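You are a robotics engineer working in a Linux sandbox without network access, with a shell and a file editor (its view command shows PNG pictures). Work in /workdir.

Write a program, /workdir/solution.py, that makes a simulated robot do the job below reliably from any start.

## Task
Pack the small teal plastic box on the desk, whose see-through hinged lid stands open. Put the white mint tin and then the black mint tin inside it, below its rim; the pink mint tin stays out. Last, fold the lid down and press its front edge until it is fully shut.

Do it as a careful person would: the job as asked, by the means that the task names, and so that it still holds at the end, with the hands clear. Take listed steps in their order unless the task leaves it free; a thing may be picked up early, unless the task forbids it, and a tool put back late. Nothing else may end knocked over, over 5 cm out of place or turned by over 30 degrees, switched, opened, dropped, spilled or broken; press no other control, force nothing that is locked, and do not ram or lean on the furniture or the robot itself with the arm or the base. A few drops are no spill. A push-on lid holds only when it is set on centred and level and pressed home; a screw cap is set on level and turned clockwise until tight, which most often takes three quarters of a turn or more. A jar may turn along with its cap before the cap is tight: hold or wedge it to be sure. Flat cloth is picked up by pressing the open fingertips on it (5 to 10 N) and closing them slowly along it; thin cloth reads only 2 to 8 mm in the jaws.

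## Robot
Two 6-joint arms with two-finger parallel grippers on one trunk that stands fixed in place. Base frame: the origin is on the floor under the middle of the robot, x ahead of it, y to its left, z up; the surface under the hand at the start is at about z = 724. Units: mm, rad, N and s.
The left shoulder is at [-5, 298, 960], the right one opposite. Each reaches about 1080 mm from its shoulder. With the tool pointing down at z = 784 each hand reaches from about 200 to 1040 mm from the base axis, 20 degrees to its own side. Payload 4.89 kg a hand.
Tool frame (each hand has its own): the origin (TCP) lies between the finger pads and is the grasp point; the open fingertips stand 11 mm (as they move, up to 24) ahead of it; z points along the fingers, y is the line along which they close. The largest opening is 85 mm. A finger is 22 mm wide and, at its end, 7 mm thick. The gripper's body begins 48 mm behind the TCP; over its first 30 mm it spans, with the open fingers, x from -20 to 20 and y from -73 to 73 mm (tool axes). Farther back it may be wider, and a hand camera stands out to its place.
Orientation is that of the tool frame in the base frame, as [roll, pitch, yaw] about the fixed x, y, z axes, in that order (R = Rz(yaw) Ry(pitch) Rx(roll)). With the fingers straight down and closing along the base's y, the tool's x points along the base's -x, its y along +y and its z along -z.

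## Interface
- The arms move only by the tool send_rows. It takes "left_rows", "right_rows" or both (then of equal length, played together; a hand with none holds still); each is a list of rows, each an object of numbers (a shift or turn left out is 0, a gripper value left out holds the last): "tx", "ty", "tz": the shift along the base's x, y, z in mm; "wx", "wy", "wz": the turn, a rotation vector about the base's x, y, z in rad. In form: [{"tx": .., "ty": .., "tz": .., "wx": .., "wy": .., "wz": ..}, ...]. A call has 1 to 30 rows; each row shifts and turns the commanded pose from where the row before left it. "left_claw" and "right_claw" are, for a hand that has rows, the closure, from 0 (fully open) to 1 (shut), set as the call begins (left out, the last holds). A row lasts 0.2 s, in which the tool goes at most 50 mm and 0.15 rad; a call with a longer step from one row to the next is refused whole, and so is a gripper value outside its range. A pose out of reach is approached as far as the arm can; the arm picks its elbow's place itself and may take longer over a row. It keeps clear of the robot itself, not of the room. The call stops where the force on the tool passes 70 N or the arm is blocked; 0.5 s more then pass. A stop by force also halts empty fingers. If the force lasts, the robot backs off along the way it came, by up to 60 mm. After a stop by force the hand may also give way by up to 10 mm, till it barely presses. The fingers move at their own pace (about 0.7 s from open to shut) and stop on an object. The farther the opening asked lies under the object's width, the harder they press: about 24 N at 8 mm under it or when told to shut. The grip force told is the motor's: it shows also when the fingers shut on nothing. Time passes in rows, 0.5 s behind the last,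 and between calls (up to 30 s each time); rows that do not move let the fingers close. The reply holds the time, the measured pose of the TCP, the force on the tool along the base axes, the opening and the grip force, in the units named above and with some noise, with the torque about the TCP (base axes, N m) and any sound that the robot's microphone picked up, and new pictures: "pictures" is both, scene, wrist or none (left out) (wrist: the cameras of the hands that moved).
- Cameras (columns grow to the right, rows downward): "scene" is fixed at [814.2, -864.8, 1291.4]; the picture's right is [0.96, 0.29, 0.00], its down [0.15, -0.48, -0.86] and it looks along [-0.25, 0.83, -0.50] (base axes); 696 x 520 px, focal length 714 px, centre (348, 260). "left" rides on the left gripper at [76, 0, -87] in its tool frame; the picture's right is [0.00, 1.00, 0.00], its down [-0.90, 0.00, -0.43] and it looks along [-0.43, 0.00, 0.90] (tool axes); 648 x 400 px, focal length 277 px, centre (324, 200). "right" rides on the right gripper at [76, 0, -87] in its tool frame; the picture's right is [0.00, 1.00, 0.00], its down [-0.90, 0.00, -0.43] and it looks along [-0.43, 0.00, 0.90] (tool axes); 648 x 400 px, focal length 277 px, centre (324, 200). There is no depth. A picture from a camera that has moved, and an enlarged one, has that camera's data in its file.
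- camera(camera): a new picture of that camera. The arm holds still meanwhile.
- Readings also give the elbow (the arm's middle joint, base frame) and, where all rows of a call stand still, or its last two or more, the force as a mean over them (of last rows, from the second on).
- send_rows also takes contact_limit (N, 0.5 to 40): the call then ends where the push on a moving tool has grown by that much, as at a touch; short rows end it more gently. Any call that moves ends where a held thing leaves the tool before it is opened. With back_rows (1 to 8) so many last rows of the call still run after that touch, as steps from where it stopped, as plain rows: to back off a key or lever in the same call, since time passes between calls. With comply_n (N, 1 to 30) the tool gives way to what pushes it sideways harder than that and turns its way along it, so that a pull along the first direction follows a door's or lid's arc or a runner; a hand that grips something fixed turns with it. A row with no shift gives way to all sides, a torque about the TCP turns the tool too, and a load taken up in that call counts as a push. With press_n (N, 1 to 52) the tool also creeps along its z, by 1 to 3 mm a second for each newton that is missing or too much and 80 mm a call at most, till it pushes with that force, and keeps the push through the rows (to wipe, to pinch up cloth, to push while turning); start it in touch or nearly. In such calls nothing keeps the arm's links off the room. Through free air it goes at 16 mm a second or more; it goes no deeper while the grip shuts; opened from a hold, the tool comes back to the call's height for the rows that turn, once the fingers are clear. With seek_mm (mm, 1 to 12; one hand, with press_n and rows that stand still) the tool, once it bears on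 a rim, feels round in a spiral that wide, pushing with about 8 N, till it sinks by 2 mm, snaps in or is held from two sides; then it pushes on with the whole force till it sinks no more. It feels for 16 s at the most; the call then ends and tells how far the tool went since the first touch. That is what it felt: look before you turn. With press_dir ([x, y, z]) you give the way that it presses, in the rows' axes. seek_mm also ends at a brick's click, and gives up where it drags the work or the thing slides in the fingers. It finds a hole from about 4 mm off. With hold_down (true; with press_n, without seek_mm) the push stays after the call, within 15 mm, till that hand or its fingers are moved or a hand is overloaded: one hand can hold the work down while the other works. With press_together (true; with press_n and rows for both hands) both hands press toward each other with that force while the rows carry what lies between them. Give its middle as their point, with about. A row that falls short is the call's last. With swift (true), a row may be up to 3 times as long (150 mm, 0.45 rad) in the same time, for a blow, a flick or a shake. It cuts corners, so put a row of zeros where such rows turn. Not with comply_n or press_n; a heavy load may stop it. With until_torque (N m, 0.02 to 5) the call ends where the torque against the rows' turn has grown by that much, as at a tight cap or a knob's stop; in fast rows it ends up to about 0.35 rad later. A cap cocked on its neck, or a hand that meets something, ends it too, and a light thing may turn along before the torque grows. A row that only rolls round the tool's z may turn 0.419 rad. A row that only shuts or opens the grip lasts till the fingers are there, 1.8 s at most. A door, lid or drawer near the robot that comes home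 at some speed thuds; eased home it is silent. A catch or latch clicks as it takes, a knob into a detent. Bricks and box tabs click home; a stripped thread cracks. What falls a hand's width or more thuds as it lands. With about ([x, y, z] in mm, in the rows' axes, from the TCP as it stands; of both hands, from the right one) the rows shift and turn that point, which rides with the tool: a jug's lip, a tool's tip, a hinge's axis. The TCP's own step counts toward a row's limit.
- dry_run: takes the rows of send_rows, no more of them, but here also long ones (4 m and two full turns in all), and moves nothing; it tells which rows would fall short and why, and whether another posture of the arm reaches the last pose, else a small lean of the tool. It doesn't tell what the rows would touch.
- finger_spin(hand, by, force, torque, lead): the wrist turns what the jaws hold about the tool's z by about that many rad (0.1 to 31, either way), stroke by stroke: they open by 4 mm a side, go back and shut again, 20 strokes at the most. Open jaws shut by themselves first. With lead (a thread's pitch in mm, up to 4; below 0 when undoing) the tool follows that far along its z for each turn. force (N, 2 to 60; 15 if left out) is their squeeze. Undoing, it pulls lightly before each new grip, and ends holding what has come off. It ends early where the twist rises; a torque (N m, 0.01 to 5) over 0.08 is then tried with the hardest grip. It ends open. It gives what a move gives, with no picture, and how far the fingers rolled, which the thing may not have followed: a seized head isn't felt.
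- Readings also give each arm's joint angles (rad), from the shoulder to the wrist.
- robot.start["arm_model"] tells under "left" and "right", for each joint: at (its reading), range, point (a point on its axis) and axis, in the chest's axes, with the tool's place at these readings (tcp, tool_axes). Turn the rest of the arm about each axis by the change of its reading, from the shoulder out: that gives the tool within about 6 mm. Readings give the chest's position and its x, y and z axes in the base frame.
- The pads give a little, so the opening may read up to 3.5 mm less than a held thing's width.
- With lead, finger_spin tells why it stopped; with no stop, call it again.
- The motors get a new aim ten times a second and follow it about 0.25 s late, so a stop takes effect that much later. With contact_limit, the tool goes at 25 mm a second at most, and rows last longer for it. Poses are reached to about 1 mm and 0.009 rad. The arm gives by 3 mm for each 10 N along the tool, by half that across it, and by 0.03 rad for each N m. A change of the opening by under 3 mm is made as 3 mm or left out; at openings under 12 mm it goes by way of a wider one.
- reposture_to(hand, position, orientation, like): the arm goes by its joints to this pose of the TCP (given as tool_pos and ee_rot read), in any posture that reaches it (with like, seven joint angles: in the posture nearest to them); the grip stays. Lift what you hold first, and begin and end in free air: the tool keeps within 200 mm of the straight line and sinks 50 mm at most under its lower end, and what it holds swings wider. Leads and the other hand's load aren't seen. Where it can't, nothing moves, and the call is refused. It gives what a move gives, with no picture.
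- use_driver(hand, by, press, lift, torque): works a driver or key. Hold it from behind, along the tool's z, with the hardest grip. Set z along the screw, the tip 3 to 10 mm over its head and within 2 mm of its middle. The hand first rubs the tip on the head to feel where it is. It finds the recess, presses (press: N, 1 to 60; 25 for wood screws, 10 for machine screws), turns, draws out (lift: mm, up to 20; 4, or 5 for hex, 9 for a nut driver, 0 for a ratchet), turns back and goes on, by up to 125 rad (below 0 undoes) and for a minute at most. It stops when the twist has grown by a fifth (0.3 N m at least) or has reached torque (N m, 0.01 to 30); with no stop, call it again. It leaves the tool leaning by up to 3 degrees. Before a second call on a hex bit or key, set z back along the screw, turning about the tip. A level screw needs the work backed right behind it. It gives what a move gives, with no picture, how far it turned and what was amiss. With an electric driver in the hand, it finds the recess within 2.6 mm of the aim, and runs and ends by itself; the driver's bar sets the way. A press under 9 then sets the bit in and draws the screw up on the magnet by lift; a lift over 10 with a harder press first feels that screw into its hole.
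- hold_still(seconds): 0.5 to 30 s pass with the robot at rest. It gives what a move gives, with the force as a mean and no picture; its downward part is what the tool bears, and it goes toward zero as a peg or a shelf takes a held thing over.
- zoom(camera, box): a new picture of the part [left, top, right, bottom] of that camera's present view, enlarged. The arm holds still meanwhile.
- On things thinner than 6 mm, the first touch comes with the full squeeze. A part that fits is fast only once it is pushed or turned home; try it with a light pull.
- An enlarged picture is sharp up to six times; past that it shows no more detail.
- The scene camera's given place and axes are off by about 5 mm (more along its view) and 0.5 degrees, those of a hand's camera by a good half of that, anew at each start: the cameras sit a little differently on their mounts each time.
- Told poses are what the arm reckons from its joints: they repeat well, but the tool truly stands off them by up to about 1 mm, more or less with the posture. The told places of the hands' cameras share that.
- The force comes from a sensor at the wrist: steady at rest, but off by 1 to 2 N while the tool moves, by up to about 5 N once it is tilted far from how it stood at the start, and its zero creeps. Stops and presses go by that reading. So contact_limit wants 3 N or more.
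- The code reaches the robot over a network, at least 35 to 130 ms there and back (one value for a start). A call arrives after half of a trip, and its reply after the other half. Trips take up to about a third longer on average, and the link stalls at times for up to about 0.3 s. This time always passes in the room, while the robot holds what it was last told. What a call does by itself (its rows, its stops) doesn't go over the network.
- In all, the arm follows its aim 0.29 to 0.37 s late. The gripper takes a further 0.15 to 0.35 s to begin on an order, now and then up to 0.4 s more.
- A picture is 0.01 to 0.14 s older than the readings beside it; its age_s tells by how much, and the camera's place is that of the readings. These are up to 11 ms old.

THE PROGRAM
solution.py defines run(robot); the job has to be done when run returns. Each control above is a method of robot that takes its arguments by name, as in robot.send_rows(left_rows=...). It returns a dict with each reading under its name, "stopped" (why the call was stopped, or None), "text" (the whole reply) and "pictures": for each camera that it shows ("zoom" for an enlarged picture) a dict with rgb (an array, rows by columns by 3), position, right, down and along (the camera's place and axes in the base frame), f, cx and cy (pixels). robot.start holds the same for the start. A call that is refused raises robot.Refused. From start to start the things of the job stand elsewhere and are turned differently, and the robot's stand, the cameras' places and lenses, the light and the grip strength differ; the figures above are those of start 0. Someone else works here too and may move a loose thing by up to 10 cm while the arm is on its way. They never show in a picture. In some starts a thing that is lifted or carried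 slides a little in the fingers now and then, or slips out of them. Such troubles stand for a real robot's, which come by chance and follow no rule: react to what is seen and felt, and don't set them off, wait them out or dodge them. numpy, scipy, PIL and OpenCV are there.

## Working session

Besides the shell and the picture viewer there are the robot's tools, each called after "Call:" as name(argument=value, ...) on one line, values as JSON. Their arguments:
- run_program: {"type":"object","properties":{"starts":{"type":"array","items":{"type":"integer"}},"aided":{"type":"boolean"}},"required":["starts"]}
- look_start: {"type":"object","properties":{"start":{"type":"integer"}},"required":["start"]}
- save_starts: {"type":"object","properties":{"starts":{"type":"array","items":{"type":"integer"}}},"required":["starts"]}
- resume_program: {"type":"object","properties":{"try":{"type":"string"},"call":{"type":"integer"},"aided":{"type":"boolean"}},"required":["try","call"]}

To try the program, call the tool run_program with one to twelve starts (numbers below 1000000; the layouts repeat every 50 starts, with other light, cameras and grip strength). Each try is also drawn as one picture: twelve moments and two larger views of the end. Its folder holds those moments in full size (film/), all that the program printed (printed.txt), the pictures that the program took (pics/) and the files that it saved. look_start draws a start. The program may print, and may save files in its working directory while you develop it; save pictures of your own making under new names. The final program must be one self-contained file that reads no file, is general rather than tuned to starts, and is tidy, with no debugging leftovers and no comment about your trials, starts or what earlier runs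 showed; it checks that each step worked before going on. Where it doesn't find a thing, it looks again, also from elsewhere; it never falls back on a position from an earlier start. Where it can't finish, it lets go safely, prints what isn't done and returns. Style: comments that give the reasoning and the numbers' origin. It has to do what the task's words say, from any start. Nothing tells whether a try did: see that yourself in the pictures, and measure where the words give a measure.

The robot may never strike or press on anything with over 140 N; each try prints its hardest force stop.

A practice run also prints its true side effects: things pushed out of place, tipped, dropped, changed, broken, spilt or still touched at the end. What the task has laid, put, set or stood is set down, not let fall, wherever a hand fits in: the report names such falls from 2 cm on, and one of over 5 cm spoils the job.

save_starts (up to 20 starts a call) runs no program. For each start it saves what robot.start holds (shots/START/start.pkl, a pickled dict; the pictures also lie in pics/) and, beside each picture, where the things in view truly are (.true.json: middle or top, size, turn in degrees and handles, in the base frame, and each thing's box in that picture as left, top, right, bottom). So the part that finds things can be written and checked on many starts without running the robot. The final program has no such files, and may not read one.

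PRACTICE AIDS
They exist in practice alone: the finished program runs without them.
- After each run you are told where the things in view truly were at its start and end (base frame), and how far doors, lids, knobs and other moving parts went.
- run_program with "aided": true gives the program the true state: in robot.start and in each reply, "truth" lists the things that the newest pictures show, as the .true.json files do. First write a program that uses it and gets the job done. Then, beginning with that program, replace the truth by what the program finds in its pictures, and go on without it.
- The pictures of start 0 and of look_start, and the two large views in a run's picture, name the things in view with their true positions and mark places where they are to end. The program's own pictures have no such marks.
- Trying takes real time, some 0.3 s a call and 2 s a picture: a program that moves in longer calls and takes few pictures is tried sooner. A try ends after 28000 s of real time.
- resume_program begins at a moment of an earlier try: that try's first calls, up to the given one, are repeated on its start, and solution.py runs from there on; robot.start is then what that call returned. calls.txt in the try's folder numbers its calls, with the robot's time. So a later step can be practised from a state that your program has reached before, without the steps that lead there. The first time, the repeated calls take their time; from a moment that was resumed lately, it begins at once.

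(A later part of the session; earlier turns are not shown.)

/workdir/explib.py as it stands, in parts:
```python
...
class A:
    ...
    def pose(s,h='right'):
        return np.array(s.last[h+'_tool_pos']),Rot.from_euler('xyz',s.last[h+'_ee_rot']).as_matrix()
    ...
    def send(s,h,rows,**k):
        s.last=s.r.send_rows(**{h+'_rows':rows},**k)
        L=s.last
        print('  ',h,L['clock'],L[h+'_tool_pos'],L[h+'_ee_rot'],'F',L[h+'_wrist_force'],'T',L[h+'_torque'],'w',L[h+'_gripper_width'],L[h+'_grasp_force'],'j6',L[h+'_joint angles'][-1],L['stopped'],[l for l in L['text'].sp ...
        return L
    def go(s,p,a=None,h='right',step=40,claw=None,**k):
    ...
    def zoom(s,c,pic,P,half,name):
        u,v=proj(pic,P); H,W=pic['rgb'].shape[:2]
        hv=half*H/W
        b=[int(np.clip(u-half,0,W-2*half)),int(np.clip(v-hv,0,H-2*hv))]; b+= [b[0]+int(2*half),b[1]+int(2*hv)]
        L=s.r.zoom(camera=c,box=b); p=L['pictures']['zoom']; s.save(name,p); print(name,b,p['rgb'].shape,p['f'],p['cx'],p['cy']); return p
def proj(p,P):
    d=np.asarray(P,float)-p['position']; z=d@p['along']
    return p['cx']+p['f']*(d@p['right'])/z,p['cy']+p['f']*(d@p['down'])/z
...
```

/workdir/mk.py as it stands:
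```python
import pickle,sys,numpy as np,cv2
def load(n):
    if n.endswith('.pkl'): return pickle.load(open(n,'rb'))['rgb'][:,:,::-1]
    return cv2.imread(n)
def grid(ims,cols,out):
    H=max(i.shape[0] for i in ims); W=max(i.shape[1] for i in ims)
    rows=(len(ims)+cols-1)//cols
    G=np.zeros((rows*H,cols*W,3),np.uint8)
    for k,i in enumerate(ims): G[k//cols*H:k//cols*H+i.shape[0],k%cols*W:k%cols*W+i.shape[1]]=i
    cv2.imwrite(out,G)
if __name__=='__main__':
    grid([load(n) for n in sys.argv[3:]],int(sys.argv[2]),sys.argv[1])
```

Call:
run_program(starts=[0], aided=true)

```text
start 0: the program ran to its end; ended at 66 s after 74 calls; force stops 0; side effects: none; picture: runs/004_start0/film.png
truly, at the start (base frame, mm): mint tin middle [690.0, -30.0, 732.0], turned -54.0 degrees; buttons box middle [674.0, -328.0, 745.0], turned 14.0 degrees; mint tin middle [784.0, -150.0, 732.0], turned -148.0 degrees; buttons box lid middle [663.0, -284.0, 808.0], turned to 100.0 degrees (shut 0.0, open 110.0); bottle cap middle [760.0, -500.0, 876.0], turned 180.0 degrees; cup lid middle [660.0, 220.0, 894.0], turned 180.0 degrees; drinking bottle middle [760.0, -500.0, 806.0], turned 180.0 degrees; takeaway cup middle [660.0, 220.0, 805.0], turned 180.0 degrees; mint tin middle [820.0, 0.0, 732.0], turned -160.0 degrees; hair clip jaw middle [751.0, -680.0, 732.0], turned to -0.0 degrees (shut 0.0, open 30.0); portable speaker volume dial middle [890.0, -568.0, 796.0], turned to 0.0 degrees (shut 0.0, open 180.0); hair clip middle [750.0, -680.0, 728.0], turned 180.0 degrees; small card box middle [770.0, 250.0, 767.0], turned -150.0 degrees
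truly, at the end (base frame, mm): mint tin middle [690.0, -30.0, 732.0], turned -54.0 degrees; buttons box middle [674.0, -327.0, 745.0], turned 14.0 degrees; mint tin middle [784.0, -150.0, 732.0], turned -148.0 degrees; buttons box lid middle [675.0, -331.0, 767.0], turned to -0.0 degrees (shut 0.0, open 110.0); cup lid middle [660.0, 220.0, 894.0], turned 180.0 degrees; bottle cap middle [760.0, -500.0, 876.0], turned 180.0 degrees; drinking bottle middle [760.0, -500.0, 806.0], turned 180.0 degrees; takeaway cup middle [660.0, 220.0, 805.0], turned 180.0 degrees; computer mouse middle [930.0, -300.0, 746.0], turned -160.0 degrees; mouse mat middle [940.0, -330.0, 726.0], turned -176.0 degrees; small card box middle [770.0, 250.0, 767.0], turned -150.0 degrees; portable speaker middle [930.0, -565.0, 754.0], turned -175.0 degrees; desk lamp head middle [949.0, 235.0, 1045.0], turned to 48.0 degrees (shut 0.0, open 60.0); mint tin middle [820.0, 0.0, 732.0], turned -160.0 degrees; laptop lid middle [986.0, -40.0, 859.0], turned to -0.0 degrees (shut 0.0, open 115.0); laptop stand middle [979.0, -40.0, 789.0], turned -90.0 degrees
truly, parts that move: buttons box lid turns from 0 (shut) to 110 (open) degrees: 100 at the start, -0 to 100.2 on the way, -0 at the end; hair clip jaw turns from 0 (shut) to 30 (open) degrees: -0 at the start, -0 to -0 on the way, -0 at the end; portable speaker volume dial turns from 0 (shut) to 180 (open) degrees: 0 at the start, 0 to 0 on the way, 0 at the end; desk lamp head turns from 0 (shut) to 60 (open) degrees: 48 at the start, 48 to 48 on the way, 48 at the end; laptop lid turns from 0 (shut) to 115 (open) degrees: -0 at the start, -0 to -0 on the way, -0 at the end; portable speaker power button slides from 0 (shut) to 2 (open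) mm: -0 at the start, -0 to -0 on the way, -0 at the end
  buttons box lid [675.0, -332.0, 769.0] None None 2.4
   right 55.3 [679.9, -351.8, 794.8] [3.14, -0.007, -1.332] F [-1.8, 0.1, 8.3] T [-0.08, 0.03, 0.01] w 0.0 14.7 j6 -1.915 None ["right joints allow a turn about the tool's z of: [4.887, -1.047]"]
      buttons box [674.0, -328.0, 745.0] 14.0 0 None
      buttons box lid [675.0, -332.0, 769.0] None None 2.1
   right 56.7 [680.0, -351.8, 794.5] [3.14, -0.009, -1.332] F [-2.2, -0.1, 10.9] T [-0.05, 0.1, 0.02] w 0.0 14.1 j6 -1.913 None ["right joints allow a turn about the tool's z of: [4.887, -1.047]"]
      buttons box [674.0, -328.0, 745.0] 14.0 0 None
      buttons box lid [675.0, -332.0, 769.0] None None 1.8
   right 58.1 [680.2, -352.1, 792.9] [3.14, -0.005, -1.332] F [-2.4, -0.7, 13.2] T [0.02, 0.2, 0.04] w 0.0 14.1 j6 -1.915 None ["right joints allow a turn about the tool's z of: [4.887, -1.047]", 'heard: click']
      buttons box [675.0, -328.0, 745.0] 14.0 0 None
      buttons box lid [676.0, -332.0, 768.0] None None 0.4
   right 59.4 [680.2, -352.1, 792.4] [3.14, -0.007, -1.331] F [-2.9, -2.7, 15.4] T [0.0, 0.17, 0.04] w 0.0 13.8 j6 -1.915 None ["right joints allow a turn about the tool's z of: [4.887, -1.047]"]
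      buttons box [675.0, -328.0, 745.0] 14.0 0 None
      buttons box lid [676.0, -332.0, 767.0] None None -0.0
   right 60.8 [680.1, -352.1, 792.3] [-3.141, -0.002, -1.331] F [-4.4, -3.2, 21.1] T [-0.03, 0.22, 0.06] w 0.0 14.1 j6 -1.916 None ["right joints allow a turn about the tool's z of: [4.887, -1.047]"]
      buttons box [675.0, -328.0, 745.0] 14.0 0 None
      buttons box lid [676.0, -332.0, 767.0] None None -0.0
   right 62.2 [680.2, -352.0, 792.3] [-3.141, -0.002, -1.331] F [-5.5, -2.8, 25.4] T [-0.05, 0.26, 0.06] w 0.0 14.1 j6 -1.918 None ["right joints allow a turn about the tool's z of: [4.887, -1.047]"]
      buttons box [675.0, -328.0, 745.0] 14.0 0 None
      buttons box lid [676.0, -332.0, 767.0] None None -0.0
lid2 [269, 336, 469, 485] (520, 696, 3) 2485.9 274.9 -263.7
   right 63.6 [672.8, -327.4, 889.1] [-3.141, 0.002, -1.332] F [-0.1, 0.3, 0.3] T [-0.04, -0.04, 0.02] w 0.0 19.0 j6 -1.878 None ["right joints allow a turn about the tool's z of: [4.887, -1.047]"]
   right 65.9 [672.9, -327.4, 889.3] [3.14, 0.002, -1.332] F [0.5, 0.4, 0.0] T [-0.05, 0.03, 0.02] w 85.2 0.1 j6 -1.878 None ["right joints allow a turn about the tool's z of: [4.887, -1.047]"]
lid3 [269, 336, 469, 485] (520, 696, 3) 2485.9 274.9 -263.7
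lid4 [212, 95, 432, 230] (400, 648, 3) 816.3 329.9 310.5
```

```bash
cd /workdir/runs/004_start0; sed -e 's/\["right joints allow.*\]"\]//' -e 's/j6 [-0-9.]* //' -e 's/None None//' printed.txt | grep -v 'buttons box \[674.0, -328.0' | cut -c1-190 | head -62; python3 ../../mk.py ../../tmp/a.png 3 in1.pkl lid1.pkl lid2.pkl lid3.pkl shut.pkl lid4.pkl
```

```text
   left 2.1 [559.3, 249.9, 1049.9] [-3.138, 0.0, 3.141] F [-0.1, -0.2, 0.3] T [0.04, -0.03, 0.0] w 85.2 0.1 None ["left joints allow a turn about the tool's z of: [3.142, -2.967]"]
   right 5.5 [673.4, -327.6, 900.4] [3.138, -0.002, -1.33] F [0.1, -0.1, 0.5] T [0.0, -0.02, 0.02] w 70.5 0.0 None 
   right 6.8 [673.9, -327.6, 790.5] [3.138, -0.002, -1.323] F [0.8, -0.3, 0.2] T [0.04, 0.06, 0.04] w 70.5 0.0 None 
   right 7.8 [674.1, -328.4, 789.3] [3.138, -0.002, -1.323] F [0.6, 0.0, -0.2] T [0.0, 0.07, 0.04] w 70.5 0.1 None 
descend
   right 10.6 [674.2, -327.7, 764.9] [3.141, 0.002, -1.33] F [0.3, -0.3, 1.7] T [0.1, 0.01, 0.03] w 70.5 0.0 stopped in row 11 (right hand): the force on the tool changed by as much as was a
in1 [269, 336, 469, 485] (520, 696, 3) 2485.9 274.9 -263.7
      buttons box lid [663.0, -284.0, 808.0]  100.1
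   right 11.6 [674.2, -327.6, 766.7] [3.14, -0.002, -1.332] F [0.2, -0.5, -0.1] T [0.06, 0.01, 0.04] w 70.5 0.1 None 
open 73
   right 13.3 [674.2, -327.6, 766.7] [3.14, -0.002, -1.332] F [0.2, -0.2, -0.3] T [0.02, 0.02, 0.05] w 73.2 0.0 None 
open 76
   right 15.0 [674.2, -327.6, 766.7] [3.14, -0.002, -1.332] F [0.6, -0.3, 0.0] T [0.04, 0.05, 0.05] w 76.5 0.1 None 
open 79
   right 16.8 [674.2, -327.6, 766.5] [3.14, -0.002, -1.332] F [0.1, -0.2, -0.4] T [0.01, 0.0, 0.05] w 78.3 0.0 None 
open 82
   right 18.5 [674.2, -327.7, 766.2] [3.14, -0.002, -1.332] F [0.4, 0.0, -0.6] T [-0.01, 0.02, 0.04] w 81.6 0.0 None 
      buttons box lid [663.0, -284.0, 809.0]  100.2
   right 20.9 [674.2, -327.7, 767.1] [3.138, -0.002, -1.332] F [0.4, -0.2, 0.2] T [0.04, 0.01, 0.03] w 68.4 0.0 None 
   right 22.4 [673.7, -328.6, 899.6] [3.14, -0.002, -1.332] F [0.0, -0.2, 0.1] T [0.02, -0.02, 0.02] w 68.4 0.1 None 
      buttons box lid [663.0, -284.0, 808.0]  100.2
   right 23.5 [656.7, -258.8, 903.2] [3.138, -0.007, -1.332] F [0.0, -0.2, 0.1] T [0.03, -0.04, 0.02] w 0.0 18.9 None 
   right 26.3 [656.7, -258.6, 852.4] [3.138, -0.003, -1.332] F [0.2, -0.6, 0.4] T [0.09, -0.01, 0.02] w 0.0 18.9 None 
ang 100
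   right 27.8 [659.2, -268.4, 855.0] [3.138, -0.003, -1.332] F [-0.1, 0.5, 0.2] T [-0.05, -0.01, -0.01] w 0.0 19.6 None 
      buttons box lid [664.0, -286.0, 808.0]  97.8
ang 90
   right 29.4 [661.5, -279.1, 856.0] [3.138, -0.003, -1.332] F [0.3, 0.3, 0.3] T [-0.01, 0.05, 0.02] w 0.0 19.1 None 
      buttons box lid [665.0, -291.0, 808.0]  90.1
ang 80
   right 31.0 [664.5, -289.2, 855.5] [3.138, -0.003, -1.332] F [0.0, 0.4, 0.0] T [-0.04, 0.02, 0.04] w 0.0 19.4 None 
      buttons box lid [667.0, -298.0, 808.0]  80.7
ang 70
   right 32.7 [667.5, -301.2, 853.0] [3.138, -0.003, -1.332] F [0.3, 0.6, 0.0] T [-0.07, 0.06, 0.02] w 0.0 19.6 None 
      buttons box lid [668.0, -305.0, 806.0]  69.8
ang 60
   right 34.3 [669.8, -311.1, 847.7] [3.14, -0.003, -1.332] F [0.6, 0.4, 0.5] T [-0.03, 0.08, 0.05] w 0.0 20.0 None 
      buttons box lid [670.0, -312.0, 803.0]  59.7
ang 50
   right 35.9 [672.1, -319.5, 841.9] [3.138, -0.003, -1.332] F [0.1, 0.4, 0.3] T [-0.06, 0.04, 0.05] w 0.0 19.1 None 
      buttons box lid [671.0, -317.0, 799.0]  50.6
ang 40
   right 37.5 [674.3, -328.3, 834.4] [3.14, -0.003, -1.332] F [0.5, 0.1, 0.1] T [-0.02, 0.06, 0.04] w 0.0 19.6 None 
      buttons box lid [673.0, -322.0, 794.0]  40.2
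ang 30
   right 39.0 [674.8, -334.3, 825.5] [3.138, -0.003, -1.332] F [0.6, 0.3, 0.1] T [-0.04, 0.07, 0.01] w 0.0 19.7 None 
      buttons box lid [674.0, -326.0, 788.0]  30.7
ang 20
   right 40.6 [677.5, -339.5, 815.0] [3.14, -0.003, -1.332] F [0.7, 0.0, 0.0] T [0.0, 0.09, 0.07] w 0.0 19.4 None 
      buttons box lid [675.0, -330.0, 782.0]  20.1
ang 12
   right 42.0 [677.2, -342.1, 806.8] [3.138, -0.003, -1.332] F [0.1, -0.1, 0.2] T [0.04, -0.02, 0.08] w 0.0 19.7 None 
      buttons box lid [675.0, -331.0, 776.0]  12.5
lid1 [269, 336, 469, 485] (520, 696, 3) 2485.9 274.9 -263.7
   right 43.0 [680.1, -351.6, 809.9] [3.14, -0.003, -1.332] F [0.6, 0.0, -0.2] T [-0.02, 0.07, 0.0] w 0.0 19.5 None 
   right 44.3 [679.9, -351.7, 807.6] [3.138, -0.003, -1.332] F [0.5, 0.1, -0.2] T [-0.02, 0.05, 0.02] w 0.0 19.4 None 
      buttons box lid [675.0, -331.0, 776.0]  11.6
   right 45.7 [680.1, -351.9, 805.8] [3.138, -0.003, -1.332] F [0.8, 0.2, -0.2] T [0.0, 0.09, 0.01] w 0.0 19.7 None 
      buttons box lid [675.0, -331.0, 775.0]  10.1
   right 47.1 [680.0, -351.7, 803.7] [3.138, -0.003, -1.332] F [0.7, 0.1, 0.2] T [-0.02, 0.09, 0.05] w 0.0 19.3 None 
      buttons box lid [675.0, -332.0, 773.0]  8.6
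   right 48.5 [679.9, -351.8, 801.5] [3.138, -0.003, -1.332] F [0.5, 0.1, 0.0] T [-0.01, 0.04, 0.03] w 0.0 19.8 None 
```

View /workdir/tmp/a.png

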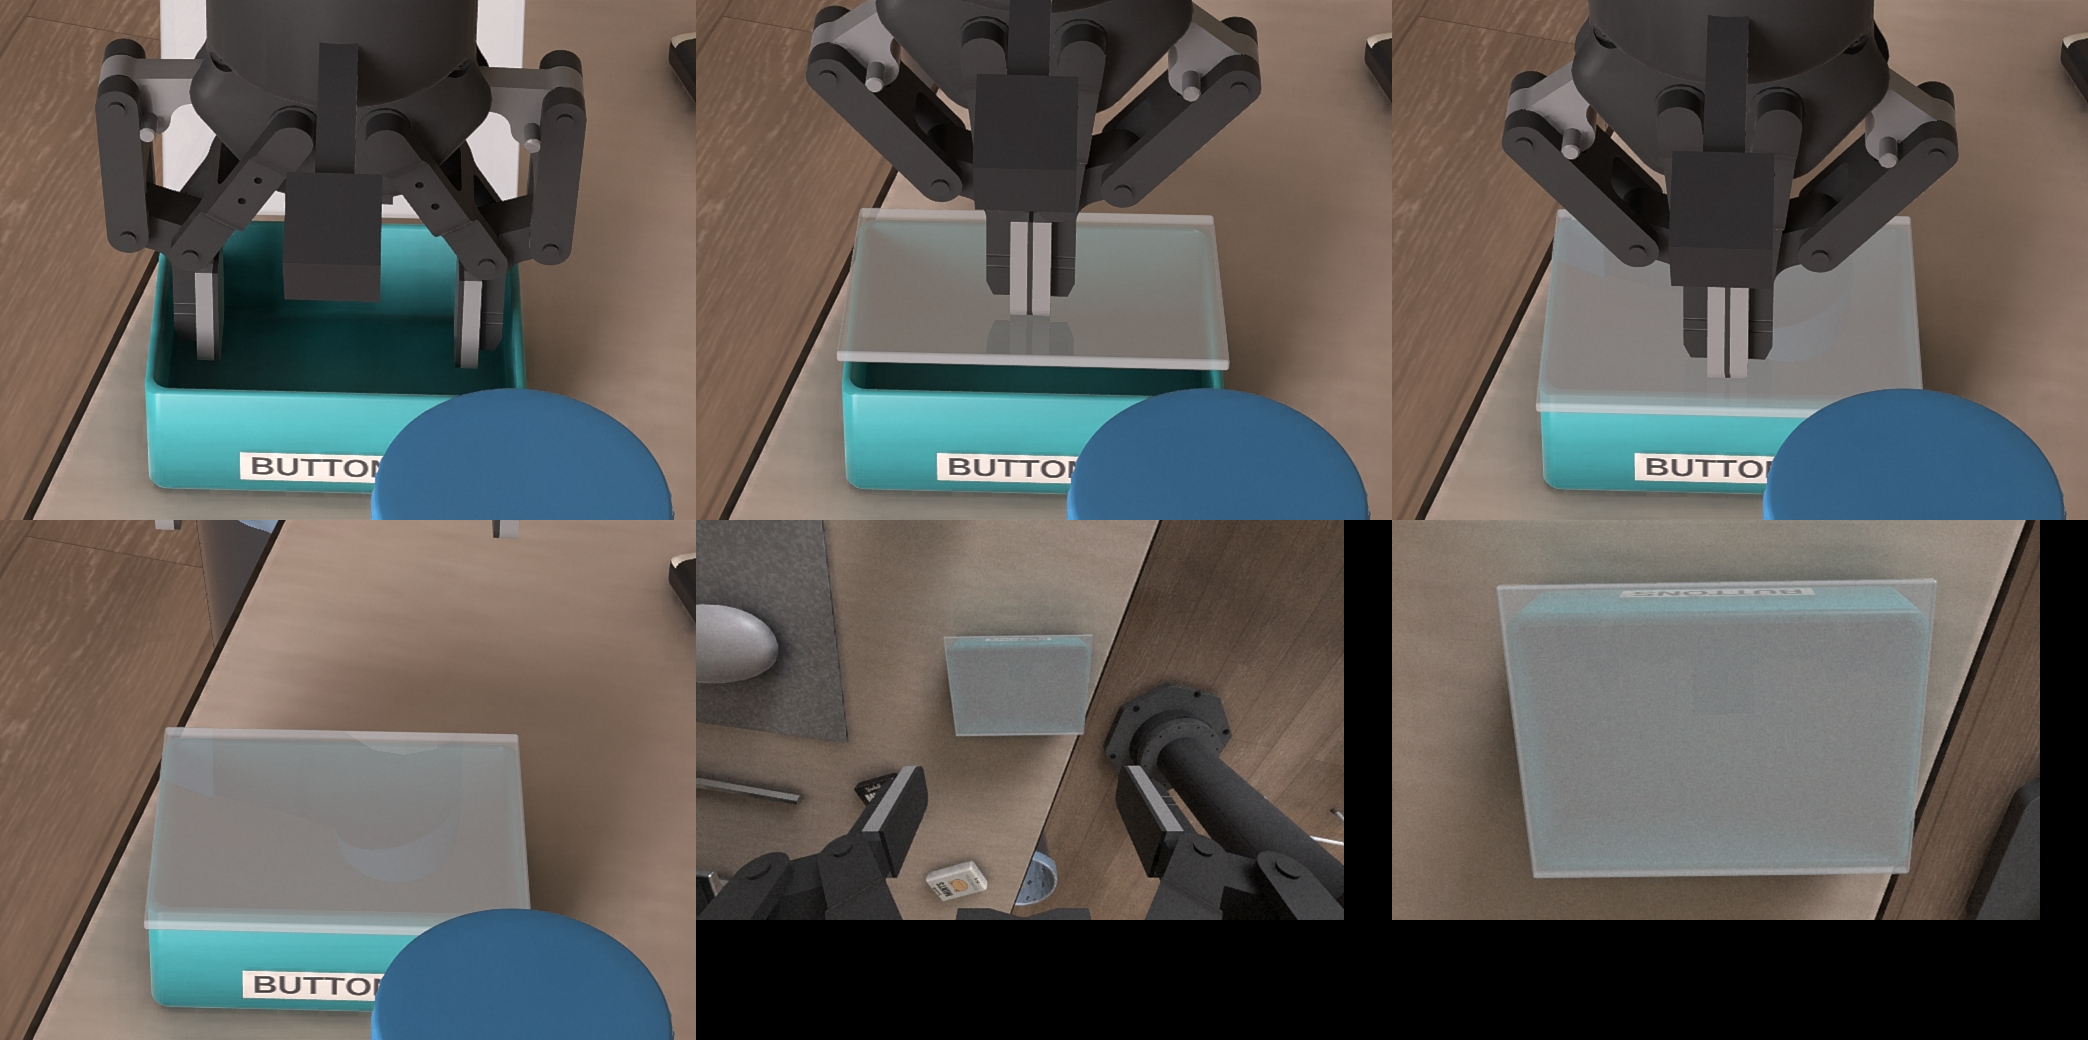

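```bash
cd /workdir; python3 - <<'E'
import json
seen=set()
for s in range(40):
  for c in ['scene','left','right']:
    for t in json.load(open(f'shots/{s}/pics/000_{c}.true.json'))['things']:
        if t['name'] not in seen and ('laptop' in t['name'] or 'lamp' in t['name'] or 'mouse' in t['name']):
            seen.add(t['name']); print(s,t)
E
sed -i "s/,\[l for l in L\['text'\].split('\\\\n') if not l.startswith(('left_','right_','chest','clock'))\])/,[l[:150] for l in L['text'].split('\\\\n') if not l.startswith(('left','right_','right joints','chest','clock'))])/" explib.py; grep -n "startswith" explib.py | cut -c1-50
cat explib.py > solution.py; cat >> solution.py <<'E'
def run(robot):
    a=A(robot)
    sc=robot.start['pictures']['scene']
    a.go([560,250,1050],h='left')
    box=np.array([674,-328,0.]); yaw=np.radians(14)
    ex=np.array([np.cos(yaw),np.sin(yaw),0]); ey=np.array([-np.sin(yaw),np.cos(yaw),0]); ez=np.array([0,0,1.])
    def tr():
        L=robot.camera(camera='scene')
        print('     ',[(t['centre'],t.get('yaw'),t.get('tilt'),t.get('now')) for t in L['truth'] if 'buttons' in t['name']])
    c=box-12*ey
    a.go(c+900*ez,yaw-np.pi/2,claw=1-70/85)
    a.go(c+790*ez,yaw-np.pi/2)
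    a.go(c+790*ez,yaw-np.pi/2)
    print('descend')
    a.go(c+735*ez,yaw-np.pi/2,step=3,contact_limit=4)
    a.zoom('scene',sc,[674,-328,790],100,'in1'); tr()
    p=a.pose()[0]
    a.go(p+[0,0,2])
    for w in (73,76,79,82):
        print('open',w)
        a.send('right',[{}]*5,right_claw=1-w/85)
    tr()
    a.zoom('scene',sc,[674,-328,790],100,'in2')
    a.send('right',[{}]*5,right_claw=1-70/85)
    for k in range(4):
        a.go(a.pose()[0]+3*ex); tr()
    a.go(a.pose()[0]+[0,0,150]); tr()
    print('joint limit')
    a.go([780,-300,950],np.radians(-30))
    for k in range(8): a.send('right',[{'wz':0.07},{}])
    for p in ([720,190,760],[780,190,760],[820,190,760],[780,190,850],[780,190,950],[860,100,760],[880,100,760]):
        d=np.array(p)-a.pose()[0]
        print(p,robot.dry_run(right_rows=[{'wz':-2.},{'tx':d[0],'ty':d[1],'tz':0.},{'tz':d[2]}])['text'][:400])
E
```

```text
2 {'name': 'desk lamp head', 'centre': [949.0, 335.0, 1045.0], 'handles': [[880.0, 335.0, 969.0]], 'moves': 'turns', 'axis': [0.0, -1.0, 0.0], 'pivot': [1005.0, 335.0, 1106.0], 'now': 48.0, 'shut_open': [0.0, 60.0], 'box': [673, 88, 696, 111]}
4 {'name': 'computer mouse', 'centre': [930.0, -200.0, 746.0], 'size': [105.0, 62.0, 36.0], 'yaw': -160.0, 'tilt': 0, 'foot_top_z': [728.0, 764.0], 'box': [88, 335, 149, 403]}
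6 {'name': 'desk lamp power button', 'centre': [935.0, 335.0, 746.0], 'handles': [[935.0, 335.0, 748.0]], 'moves': 'slides', 'axis': [0.0, 0.0, -1.0], 'now': -0.0, 'shut_open': [0.0, 2.0]}
6 {'name': 'desk lamp', 'centre': [980.0, 335.0, 912.0], 'size': [156.0, 156.0, 375.0], 'yaw': -90.0, 'tilt': 0, 'foot_top_z': [725.0, 1100.0]}
6 {'name': 'laptop lid', 'centre': [986.0, 60.0, 859.0], 'handles': [[874.0, 60.0, 859.0]], 'moves': 'turns', 'axis': [0.0, 1.0, 0.0], 'pivot': [1095.0, 60.0, 856.0], 'now': -0.0, 'shut_open': [0.0, 115.0], 'box': [568, 272, 696, 520]}
8 {'name': 'mouse mat', 'centre': [940.0, -280.0, 726.0], 'size': [200.0, 240.0, 3.0], 'yaw': -176.0, 'tilt': 0, 'foot_top_z': [725.0, 728.0], 'box': [0, 223, 184, 358]}
14 {'name': 'laptop', 'centre': [987.0, 10.0, 848.0], 'size': [320.0, 220.0, 11.0], 'yaw': -90.0, 'tilt': 0, 'foot_top_z': [843.0, 854.0], 'box': [489, 498, 514, 520]}
14 {'name': 'laptop stand', 'centre': [979.0, 10.0, 789.0], 'size': [240.0, 232.0, 128.0], 'yaw': -90.0, 'tilt': 0, 'foot_top_z': [725.0, 853.0], 'box': [509, 340, 644, 472]}
17:        print('  ',h,L['clock'],L[h+'_tool_pos'
```

Call:
run_program(starts=[0], aided=true)

```text
start 0: the program ran to its end; ended at 44 s after 41 calls; force stops 0; side effects: none; picture: runs/005_start0/film.png
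truly, at the start (base frame, mm): mint tin middle [690.0, -30.0, 732.0], turned -54.0 degrees; buttons box middle [674.0, -328.0, 745.0], turned 14.0 degrees; mint tin middle [784.0, -150.0, 732.0], turned -148.0 degrees; buttons box lid middle [663.0, -284.0, 808.0], turned to 100.0 degrees (shut 0.0, open 110.0); bottle cap middle [760.0, -500.0, 876.0], turned 180.0 degrees; cup lid middle [660.0, 220.0, 894.0], turned 180.0 degrees; drinking bottle middle [760.0, -500.0, 806.0], turned 180.0 degrees; takeaway cup middle [660.0, 220.0, 805.0], turned 180.0 degrees; mint tin middle [820.0, 0.0, 732.0], turned -160.0 degrees; hair clip jaw middle [751.0, -680.0, 732.0], turned to -0.0 degrees (shut 0.0, open 30.0); portable speaker volume dial middle [890.0, -568.0, 796.0], turned to 0.0 degrees (shut 0.0, open 180.0); hair clip middle [750.0, -680.0, 728.0], turned 180.0 degrees; small card box middle [770.0, 250.0, 767.0], turned -150.0 degrees
truly, at the end (base frame, mm): mint tin middle [690.0, -30.0, 732.0], turned -54.0 degrees; buttons box middle [684.0, -327.0, 745.0], turned 17.0 degrees; mint tin middle [784.0, -150.0, 732.0], turned -148.0 degrees; buttons box lid middle [671.0, -284.0, 808.0], turned to 100.0 degrees (shut 0.0, open 110.0); cup lid middle [660.0, 220.0, 894.0], turned 180.0 degrees; bottle cap middle [760.0, -500.0, 876.0], turned 180.0 degrees; drinking bottle middle [760.0, -500.0, 806.0], turned 180.0 degrees; computer mouse middle [930.0, -300.0, 746.0], turned -160.0 degrees; takeaway cup middle [660.0, 220.0, 805.0], turned 180.0 degrees; mouse mat middle [940.0, -330.0, 726.0], turned -176.0 degrees; laptop lid middle [986.0, -40.0, 859.0], turned to -0.0 degrees (shut 0.0, open 115.0); laptop middle [987.0, -40.0, 848.0],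 turned -90.0 degrees; laptop stand middle [979.0, -40.0, 789.0], turned -90.0 degrees; small card box middle [770.0, 250.0, 767.0], turned -150.0 degrees; portable speaker middle [930.0, -565.0, 754.0], turned -175.0 degrees; mint tin middle [820.0, 0.0, 732.0], turned -160.0 degrees
truly, parts that move: buttons box lid turns from 0 (shut) to 110 (open) degrees: 100 at the start, 100 to 100 on the way, 100 at the end; hair clip jaw turns from 0 (shut) to 30 (open) degrees: -0 at the start, -0 to -0 on the way, -0 at the end; portable speaker volume dial turns from 0 (shut) to 180 (open) degrees: 0 at the start, 0 to 0 on the way, 0 at the end; desk lamp head turns from 0 (shut) to 60 (open) degrees: 48 at the start, 48 to 48 on the way, 48 at the end; laptop lid turns from 0 (shut) to 115 (open) degrees: -0 at the start, -0 to -0 on the way, -0 at the end
[]
   right 40.4 [780.3, -299.9, 950.3] [-3.141, -0.005, -0.169] F [0.1, 0.0, -0.2] T [-0.04, -0.01, 0.04] w 70.8 0.1 j6 -2.991 None []
   right 41.5 [780.3, -299.9, 950.3] [3.14, -0.005, -0.098] F [0.2, 0.1, -0.1] T [-0.02, 0.01, 0.04] w 70.8 0.0 j6 -3.063 None []
   right 42.4 [780.0, -299.2, 950.4] [3.14, -0.005, -0.098] F [0.1, 0.0, 0.1] T [-0.01, -0.01, 0.07] w 70.8 0.1 j6 -3.061 None ['right hand out of reach, approached as far as the arm can: row 1 (row 1: joint 6 at its end (1 is at the shoulder); short by 1.0 mm and 0.07 rad)']
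   right 43.3 [780.7, -297.9, 950.6] [3.14, -0.005, -0.098] F [0.5, -0.2, -0.3] T [0.0, 0.05, 0.03] w 70.8 0.0 j6 -3.06 None ['right hand out of reach, approached as far as the arm can: row 1 (row 1: joint 6 at its end (1 is at the shoulder); short by 1.0 mm and 0.07 rad)']
[720, 190, 760] right hand would fall short: row 2 (row 2: joint 3 at its end (1 is at the shoulder); short by 7.0 mm and 0.0 rad; another posture of the arm reaches the last pose)
[780, 190, 760] right hand would fall short: row 2, 3 (row 2: joint 3 at its end (1 is at the shoulder); short by 79.0 mm and 0.0 rad; no clear posture reaches the last pose from here; it does with the tool turned by [0.454, -0.262, 0.0] rad about the base axes)
[820, 190, 760] right hand would fall short: row 2, 3 (row 2: joint 3 at its end (1 is at the shoulder); short by 123.0 mm and 0.0 rad; no clear posture reaches the last pose from here)
[780, 190, 850] right hand would fall short: row 2, 3 (row 2: joint 3 at its end (1 is at the shoulder); short by 79.0 mm and 0.0 rad; no clear posture reaches the last pose from here; it does with the tool turned by [0.454, -0.262, 0.0] rad about the base axes)
[780, 190, 950] right hand would fall short: row 2, 3 (row 2: joint 3 at its end (1 is at the shoulder); short by 79.0 mm and 0.0 rad; no clear posture reaches the last pose from here; it does with the tool turned by [0.454, -0.262, 0.0] rad about the base axes)
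[860, 100, 760] right hand would fall short: row 2, 3 (row 2: joint 3 at its end (1 is at the shoulder); short by 88.0 mm and 0.0 rad; no clear posture reaches the last pose from here; it does with the tool turned by [0.454, -0.262, 0.0] rad about the base axes)
[880, 100, 760] right hand would fall short: row 2, 3 (row 2: joint 3 at its end (1 is at the shoulder); short by 110.0 mm and 0.0 rad; no clear posture reaches the last pose from here; it does with the tool turned by [0.14, -0.506, 0.0] rad about the base axes)
```

```bash
cd /workdir/runs/005_start0; cut -c1-330 printed.txt;  python3 ../../mk.py ../../tmp/a.png 2 in1.pkl in2.pkl
```

```text
   left 2.1 [559.6, 250.2, 1050.1] [-3.138, 0.0, 3.141] F [-0.3, 0.1, -0.3] T [-0.01, -0.06, 0.0] w 85.2 0.1 j6 0.07 None []
   right 5.4 [677.2, -338.8, 900.4] [3.14, -0.004, -1.327] F [0.3, -0.2, 0.2] T [0.01, 0.01, 0.03] w 70.5 0.0 j6 -1.899 None []
   right 6.8 [676.9, -340.2, 789.8] [-3.141, -0.002, -1.328] F [0.9, 0.0, 0.1] T [0.01, 0.08, 0.04] w 70.5 0.0 j6 -1.901 None []
   right 7.7 [677.2, -339.9, 790.7] [-3.141, 0.0, -1.328] F [0.5, 0.0, -0.1] T [0.0, 0.03, 0.05] w 70.5 0.1 j6 -1.901 None []
descend
   right 11.8 [677.5, -339.8, 744.8] [-3.141, 0.0, -1.328] F [0.7, -0.1, 0.8] T [0.04, 0.0, 0.06] w 70.5 0.1 j6 -1.901 stopped in row 18 (right hand): the force on the tool changed by as much as was asked; the commanded pose now lies on the row's line, as far along as the tool got ["stopped in row 18 (right hand): the force on t
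in1 [269, 336, 469, 485] (520, 696, 3) 2485.9 274.9 -263.7
      [([674.0, -328.0, 745.0], 14.0, 0, None), ([663.0, -284.0, 808.0], None, None, 100.0)]
   right 12.9 [677.4, -339.7, 746.9] [-3.141, 0.0, -1.328] F [0.0, -0.1, -0.5] T [0.0, -0.01, 0.06] w 70.5 0.0 j6 -1.901 None []
open 73
   right 14.6 [677.4, -339.7, 746.9] [-3.141, 0.0, -1.328] F [0.3, 0.3, -0.2] T [-0.05, 0.04, 0.06] w 73.2 0.1 j6 -1.901 None []
open 76
   right 16.3 [677.4, -339.7, 746.9] [-3.141, 0.0, -1.328] F [0.3, -0.1, -0.4] T [-0.01, 0.03, 0.06] w 75.6 0.0 j6 -1.901 None []
open 79
   right 18.0 [677.4, -339.7, 746.9] [-3.141, 0.0, -1.328] F [-0.3, -0.1, -0.2] T [0.02, -0.06, 0.06] w 75.6 0.1 j6 -1.901 None []
open 82
   right 24.5 [677.3, -339.7, 746.9] [-3.141, 0.0, -1.328] F [-0.2, -0.1, 0.3] T [0.02, 0.06, 0.06] w 75.6 0.1 j6 -1.901 None []
      [([674.0, -328.0, 745.0], 14.0, 0, None), ([663.0, -284.0, 808.0], None, None, 100.0)]
in2 [269, 336, 469, 485] (520, 696, 3) 2485.9 274.9 -263.7
   right 27.4 [677.4, -339.6, 746.9] [-3.141, 0.0, -1.328] F [0.1, -0.2, 0.4] T [0.02, 0.01, 0.05] w 70.8 0.2 j6 -1.901 None []
   right 28.3 [680.1, -339.0, 747.0] [-3.141, 0.0, -1.328] F [0.5, -0.5, 0.3] T [0.05, 0.05, 0.01] w 70.8 0.0 j6 -1.899 None []
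      [([675.0, -328.0, 745.0], 14.0, 0, None), ([664.0, -284.0, 808.0], None, None, 100.0)]
   right 29.3 [683.0, -338.2, 747.0] [-3.141, 0.0, -1.328] F [0.3, -0.7, 0.3] T [0.09, 0.04, 0.01] w 70.8 0.1 j6 -1.897 None []
      [([678.0, -328.0, 745.0], 15.0, 0, None), ([666.0, -284.0, 808.0], None, None, 100.0)]
   right 30.3 [685.8, -337.2, 747.1] [-3.141, 0.0, -1.328] F [0.1, -0.2, 0.3] T [0.02, -0.02, 0.02] w 70.8 0.0 j6 -1.895 None []
      [([681.0, -327.0, 745.0], 16.0, 0, None), ([668.0, -284.0, 808.0], None, None, 100.0)]
   right 31.3 [688.8, -336.4, 746.9] [-3.141, 0.0, -1.328] F [0.0, -0.1, 0.1] T [0.0, -0.04, 0.03] w 70.8 0.1 j6 -1.894 None []
      [([684.0, -327.0, 745.0], 17.0, 0, None), ([671.0, -284.0, 808.0], None, None, 100.0)]
   right 32.8 [688.0, -336.8, 896.7] [-3.14, -0.002, -1.328] F [0.4, -0.2, -0.5] T [0.03, 0.03, 0.0] w 70.8 0.0 j6 -1.894 None []
      [([684.0, -327.0, 745.0], 17.0, 0, None), ([671.0, -284.0, 808.0], None, None, 100.0)]
joint limit
   right 34.8 [780.1, -300.0, 949.8] [-3.141, -0.005, -0.522] F [0.0, 0.1, 0.0] T [-0.04, -0.04, 0.05] w 70.8 0.1 j6 -2.639 None []
   right 35.9 [780.0, -300.0, 949.9] [3.141, -0.005, -0.452] F [0.5, -0.1, 0.0] T [-0.02, 0.05, 0.03] w 70.8 0.1 j6 -2.707 None []
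   right 37.0 [780.0, -300.0, 949.9] [3.141, -0.005, -0.384] F [0.2, -0.1, 0.3] T [0.0, 0.03, 0.03] w 70.8 0.0 j6 -2.777 None []
   right 38.2 [780.3, -300.1, 950.3] [3.14, -0.004, -0.309] F [0.1, -0.1, -0.5] T [0.03, -0.01, 0.04] w 70.8 0.1 j6 -2.852 None []
   right 39.3 [780.3, -299.9, 950.3] [-3.142, -0.005, -0.244] F [0.3, 0.1, -0.2] T [-0.03, 0.0, 0.01] w 70.8 0.1 j6 -2.916 None []
   right 40.4 [780.3, -299.9, 950.3] [-3.141, -0.005, -0.169] F [0.1, 0.0, -0.2] T [-0.04, -0.01, 0.04] w 70.8 0.1 j6 -2.991 None []
   right 41.5 [780.3, -299.9, 950.3] [3.14, -0.005, -0.098] F [0.2, 0.1, -0.1] T [-0.02, 0.01, 0.04] w 70.8 0.0 j6 -3.063 None []
   right 42.4 [780.0, -299.2, 950.4] [3.14, -0.005, -0.098] F [0.1, 0.0, 0.1] T [-0.01, -0.01, 0.07] w 70.8 0.1 j6 -3.061 None ['right hand out of reach, approached as far as the arm can: row 1 (row 1: joint 6 at its end (1 is at the shoulder); short by 1.0 mm and 0.07 rad)']
   right 43.3 [780.7, -297.9, 950.6] [3.14, -0.005, -0.098] F [0.5, -0.2, -0.3] T [0.0, 0.05, 0.03] w 70.8 0.0 j6 -3.06 None ['right hand out of reach, approached as far as the arm can: row 1 (row 1: joint 6 at its end (1 is at the shoulder); short by 1.0 mm and 0.07 rad)']
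[720, 190, 760] right hand would fall short: row 2 (row 2: joint 3 at its end (1 is at the shoulder); short by 7.0 mm and 0.0 rad; another posture of the arm reaches the last pose)
[780, 190, 760] right hand would fall short: row 2, 3 (row 2: joint 3 at its end (1 is at the shoulder); short by 79.0 mm and 0.0 rad; no clear posture reaches the last pose from here; it does with the tool turned by [0.454, -0.262, 0.0] rad about the base axes)
[820, 190, 760] right hand would fall short: row 2, 3 (row 2: joint 3 at its end (1 is at the shoulder); short by 123.0 mm and 0.0 rad; no clear posture reaches the last pose from here)
[780, 190, 850] right hand would fall short: row 2, 3 (row 2: joint 3 at its end (1 is at the shoulder); short by 79.0 mm and 0.0 rad; no clear posture reaches the last pose from here; it does with the tool turned by [0.454, -0.262, 0.0] rad about the base axes)
[780, 190, 950] right hand would fall short: row 2, 3 (row 2: joint 3 at its end (1 is at the shoulder); short by 79.0 mm and 0.0 rad; no clear posture reaches the last pose from here; it does with the tool turned by [0.454, -0.262, 0.0] rad about the base axes)
[860, 100, 760] right hand would fall short: row 2, 3 (row 2: joint 3 at its end (1 is at the shoulder); short by 88.0 mm and 0.0 rad; no clear posture reaches the last pose from here; it does with the tool turned by [0.454, -0.262, 0.0] rad about the base axes)
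[880, 100, 760] right hand would fall short: row 2, 3 (row 2: joint 3 at its end (1 is at the shoulder); short by 110.0 mm and 0.0 rad; no clear posture reaches the last pose from here; it does with the tool turned by [0.14, -0.506, 0.0] rad about the base axes)
```

```bash
cd /workdir; cat > data.py <<'E'
import json,pickle,numpy as np
def load(s):
    st=pickle.load(open(f'shots/{s}/start.pkl','rb')); th={}
    for c in ['scene','left','right']:
        for t in json.load(open(f'shots/{s}/pics/000_{c}.true.json'))['things']:
            th[(t['name'],tuple(t['centre']))]=t
    return st,list(th.values())
E
cat > t1.py <<'E'
from data import *; from rect import *; from mk import grid
ims=[]
for s in range(40):
    st,th=load(s)
    tins=[t for t in th if t['name']=='mint tin']
    row=[]
    for t in tins[:3]:
        if t['yaw']==-160 and t['centre'][0] in (820,870): continue
        y=np.radians(t['yaw']); ex=[np.cos(y),np.sin(y),0]; ey=[np.sin(y),-np.cos(y),0]
        for c in ['right','left','scene']:
            p=st['pictures'][c]
            xs=np.arange(-38,38,1.); ys=np.arange(-48,48,1.); X,Y=np.meshgrid(xs,ys)
            P=np.array([*t['centre'][:2],739])+X[...,None]*np.array(ex)+Y[...,None]*np.array(ey)
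            u,v=proj(p,P)
            ims.append(cv2.remap(p['rgb'][:,:,::-1].copy(),(u-.5).astype('f4'),(v-.5).astype('f4'),cv2.INTER_CUBIC))
grid(ims,24,'tmp/a.png')
E
python3 t1.py
```

```text
(no output)
```

View /workdir/tmp/a.png

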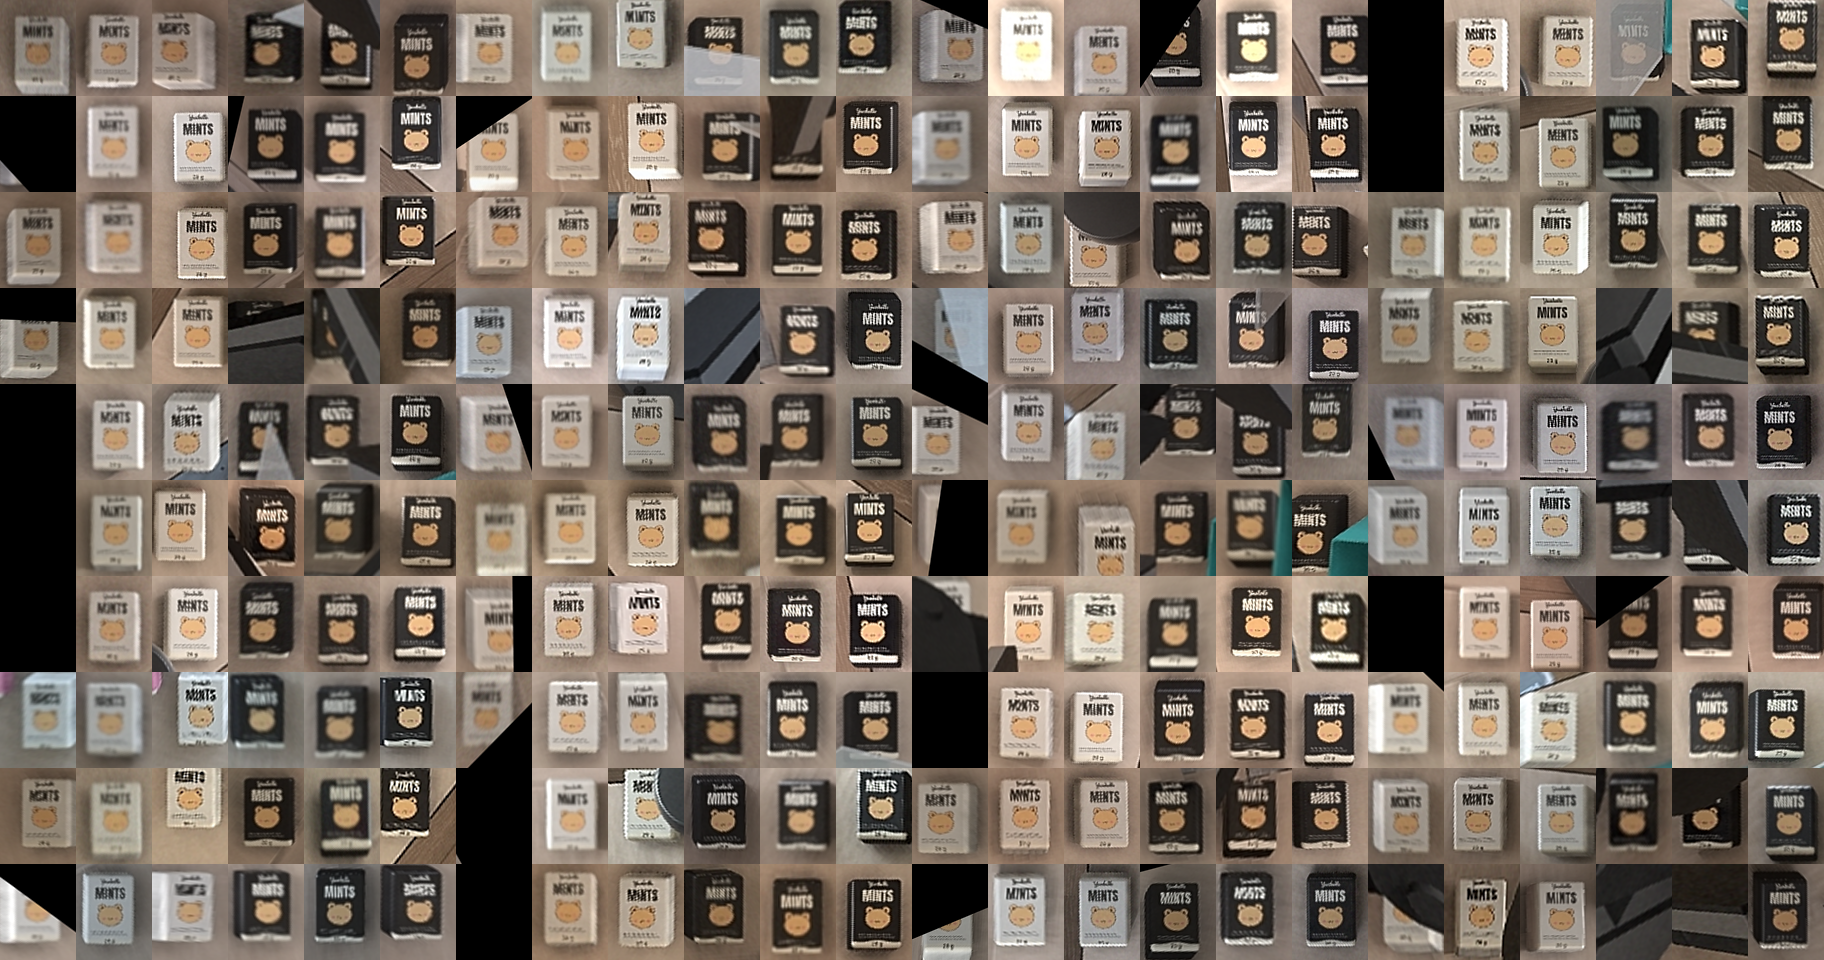

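```bash
cd /workdir; sed -e "s/^        print('  ',h,/        LOG('  ',h,/" explib.py > solution.py; cat >> solution.py <<'E'
_f=open('log.txt','w')
def LOG(*a): print(*a,file=_f,flush=True)
def run(robot):
    a=A(robot); rec=[]; T={}
    def look(tag,c='right'):
        L=robot.camera(camera=c); p=L['pictures'][c]
        rec.append(dict(tag=tag,pic=p,truth=L['truth'],read={k:v for k,v in L.items() if k.startswith(('left_','right_'))}))
        pickle.dump(rec,open('rec.pkl','wb'))
        LOG(tag,[(t['name'][-3:],t['centre'],t.get('yaw'),t.get('tilt'),t.get('now')) for t in L['truth'] if 'buttons' in t['name'] or 'mint' in t['name']])
        return L
    u=lambda h:np.array([np.cos(h),np.sin(h),0]); ez=np.array([0,0,1.])
    a.go([420,450,1050],h='left')
    seen={}
    def note(L):
        for t in L['truth']:
            if t['name']=='buttons box': T['box']=t
        for t in L['truth']:
            if t['name']!='mint tin': continue
            y=np.radians(t['yaw']); p=L['pictures']['right']; cols=[]
            for sx in (-1,1):
                q=np.array(t['centre'])+7*ez+sx*18*u(y); uu,vv=proj(p,q)
                if 0<uu<647 and 0<vv<240: cols.append(p['rgb'][int(vv),int(uu)].astype(float))
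            if len(cols)==2:
                c=np.mean(cols,0); m=np.median(p['rgb'][:240].reshape(-1,3),0)
                k='black' if c.sum()<.6*m.sum() else 'pink' if c[0]>1.35*c[1] else 'white'
                T[k]=t
    for i,(x,y,h) in enumerate([(760,-250,-np.pi/2),(680,-330,np.pi),(680,100,np.pi),(760,0,np.pi/2)]):
        a.go([x,y,950],h); note(look(f'survey{i}'))
    for n,k in enumerate(('white','black')):
        for it in range(2):
            t=T[k]; c=np.array([*t['centre'][:2],0]); h=np.radians(t['yaw'])
            if np.cos(h-np.radians(200))<0: h+=np.pi
            a.go(c+9*u(h)+940*ez,h,claw=0)
            a.go(c+9*u(h)+830*ez,h)
            note(look('hover'))
            if np.allclose(T[k]['centre'],t['centre'],atol=2): break
            a.go(a.pose()[0]+110*ez)
        a.go(c+9*u(h)+770*ez,h)
        a.go(c+9*u(h)+744*ez,h,step=4,contact_limit=5)
        a.send('right',[{}]*4,right_claw=1-58/85)
        look('gripped')
        a.go(c+9*u(h)+940*ez); look('lifted')
        b=T['box']; c=np.array([*b['centre'][:2],0]); h=np.radians(b['yaw']-90)
        a.go(c+12*u(h)+940*ez,h); note(look('over'))
        b=T['box']; c=np.array([*b['centre'][:2],0]); h=np.radians(b['yaw']-90)
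        a.go(c+12*u(h)+795*ez,h); look('rim')
        a.go(c+12*u(h)+(742+14*n)*ez,h,step=3,contact_limit=4)
        a.send('right',[{}]*4,right_claw=1-73.5/85)
        a.go(a.pose()[0]+50*ez,step=15)
        a.go(c+0*u(h)+880*ez); look('placed')
        a.go(c+940*ez)
E
```

```text
(no output)
```

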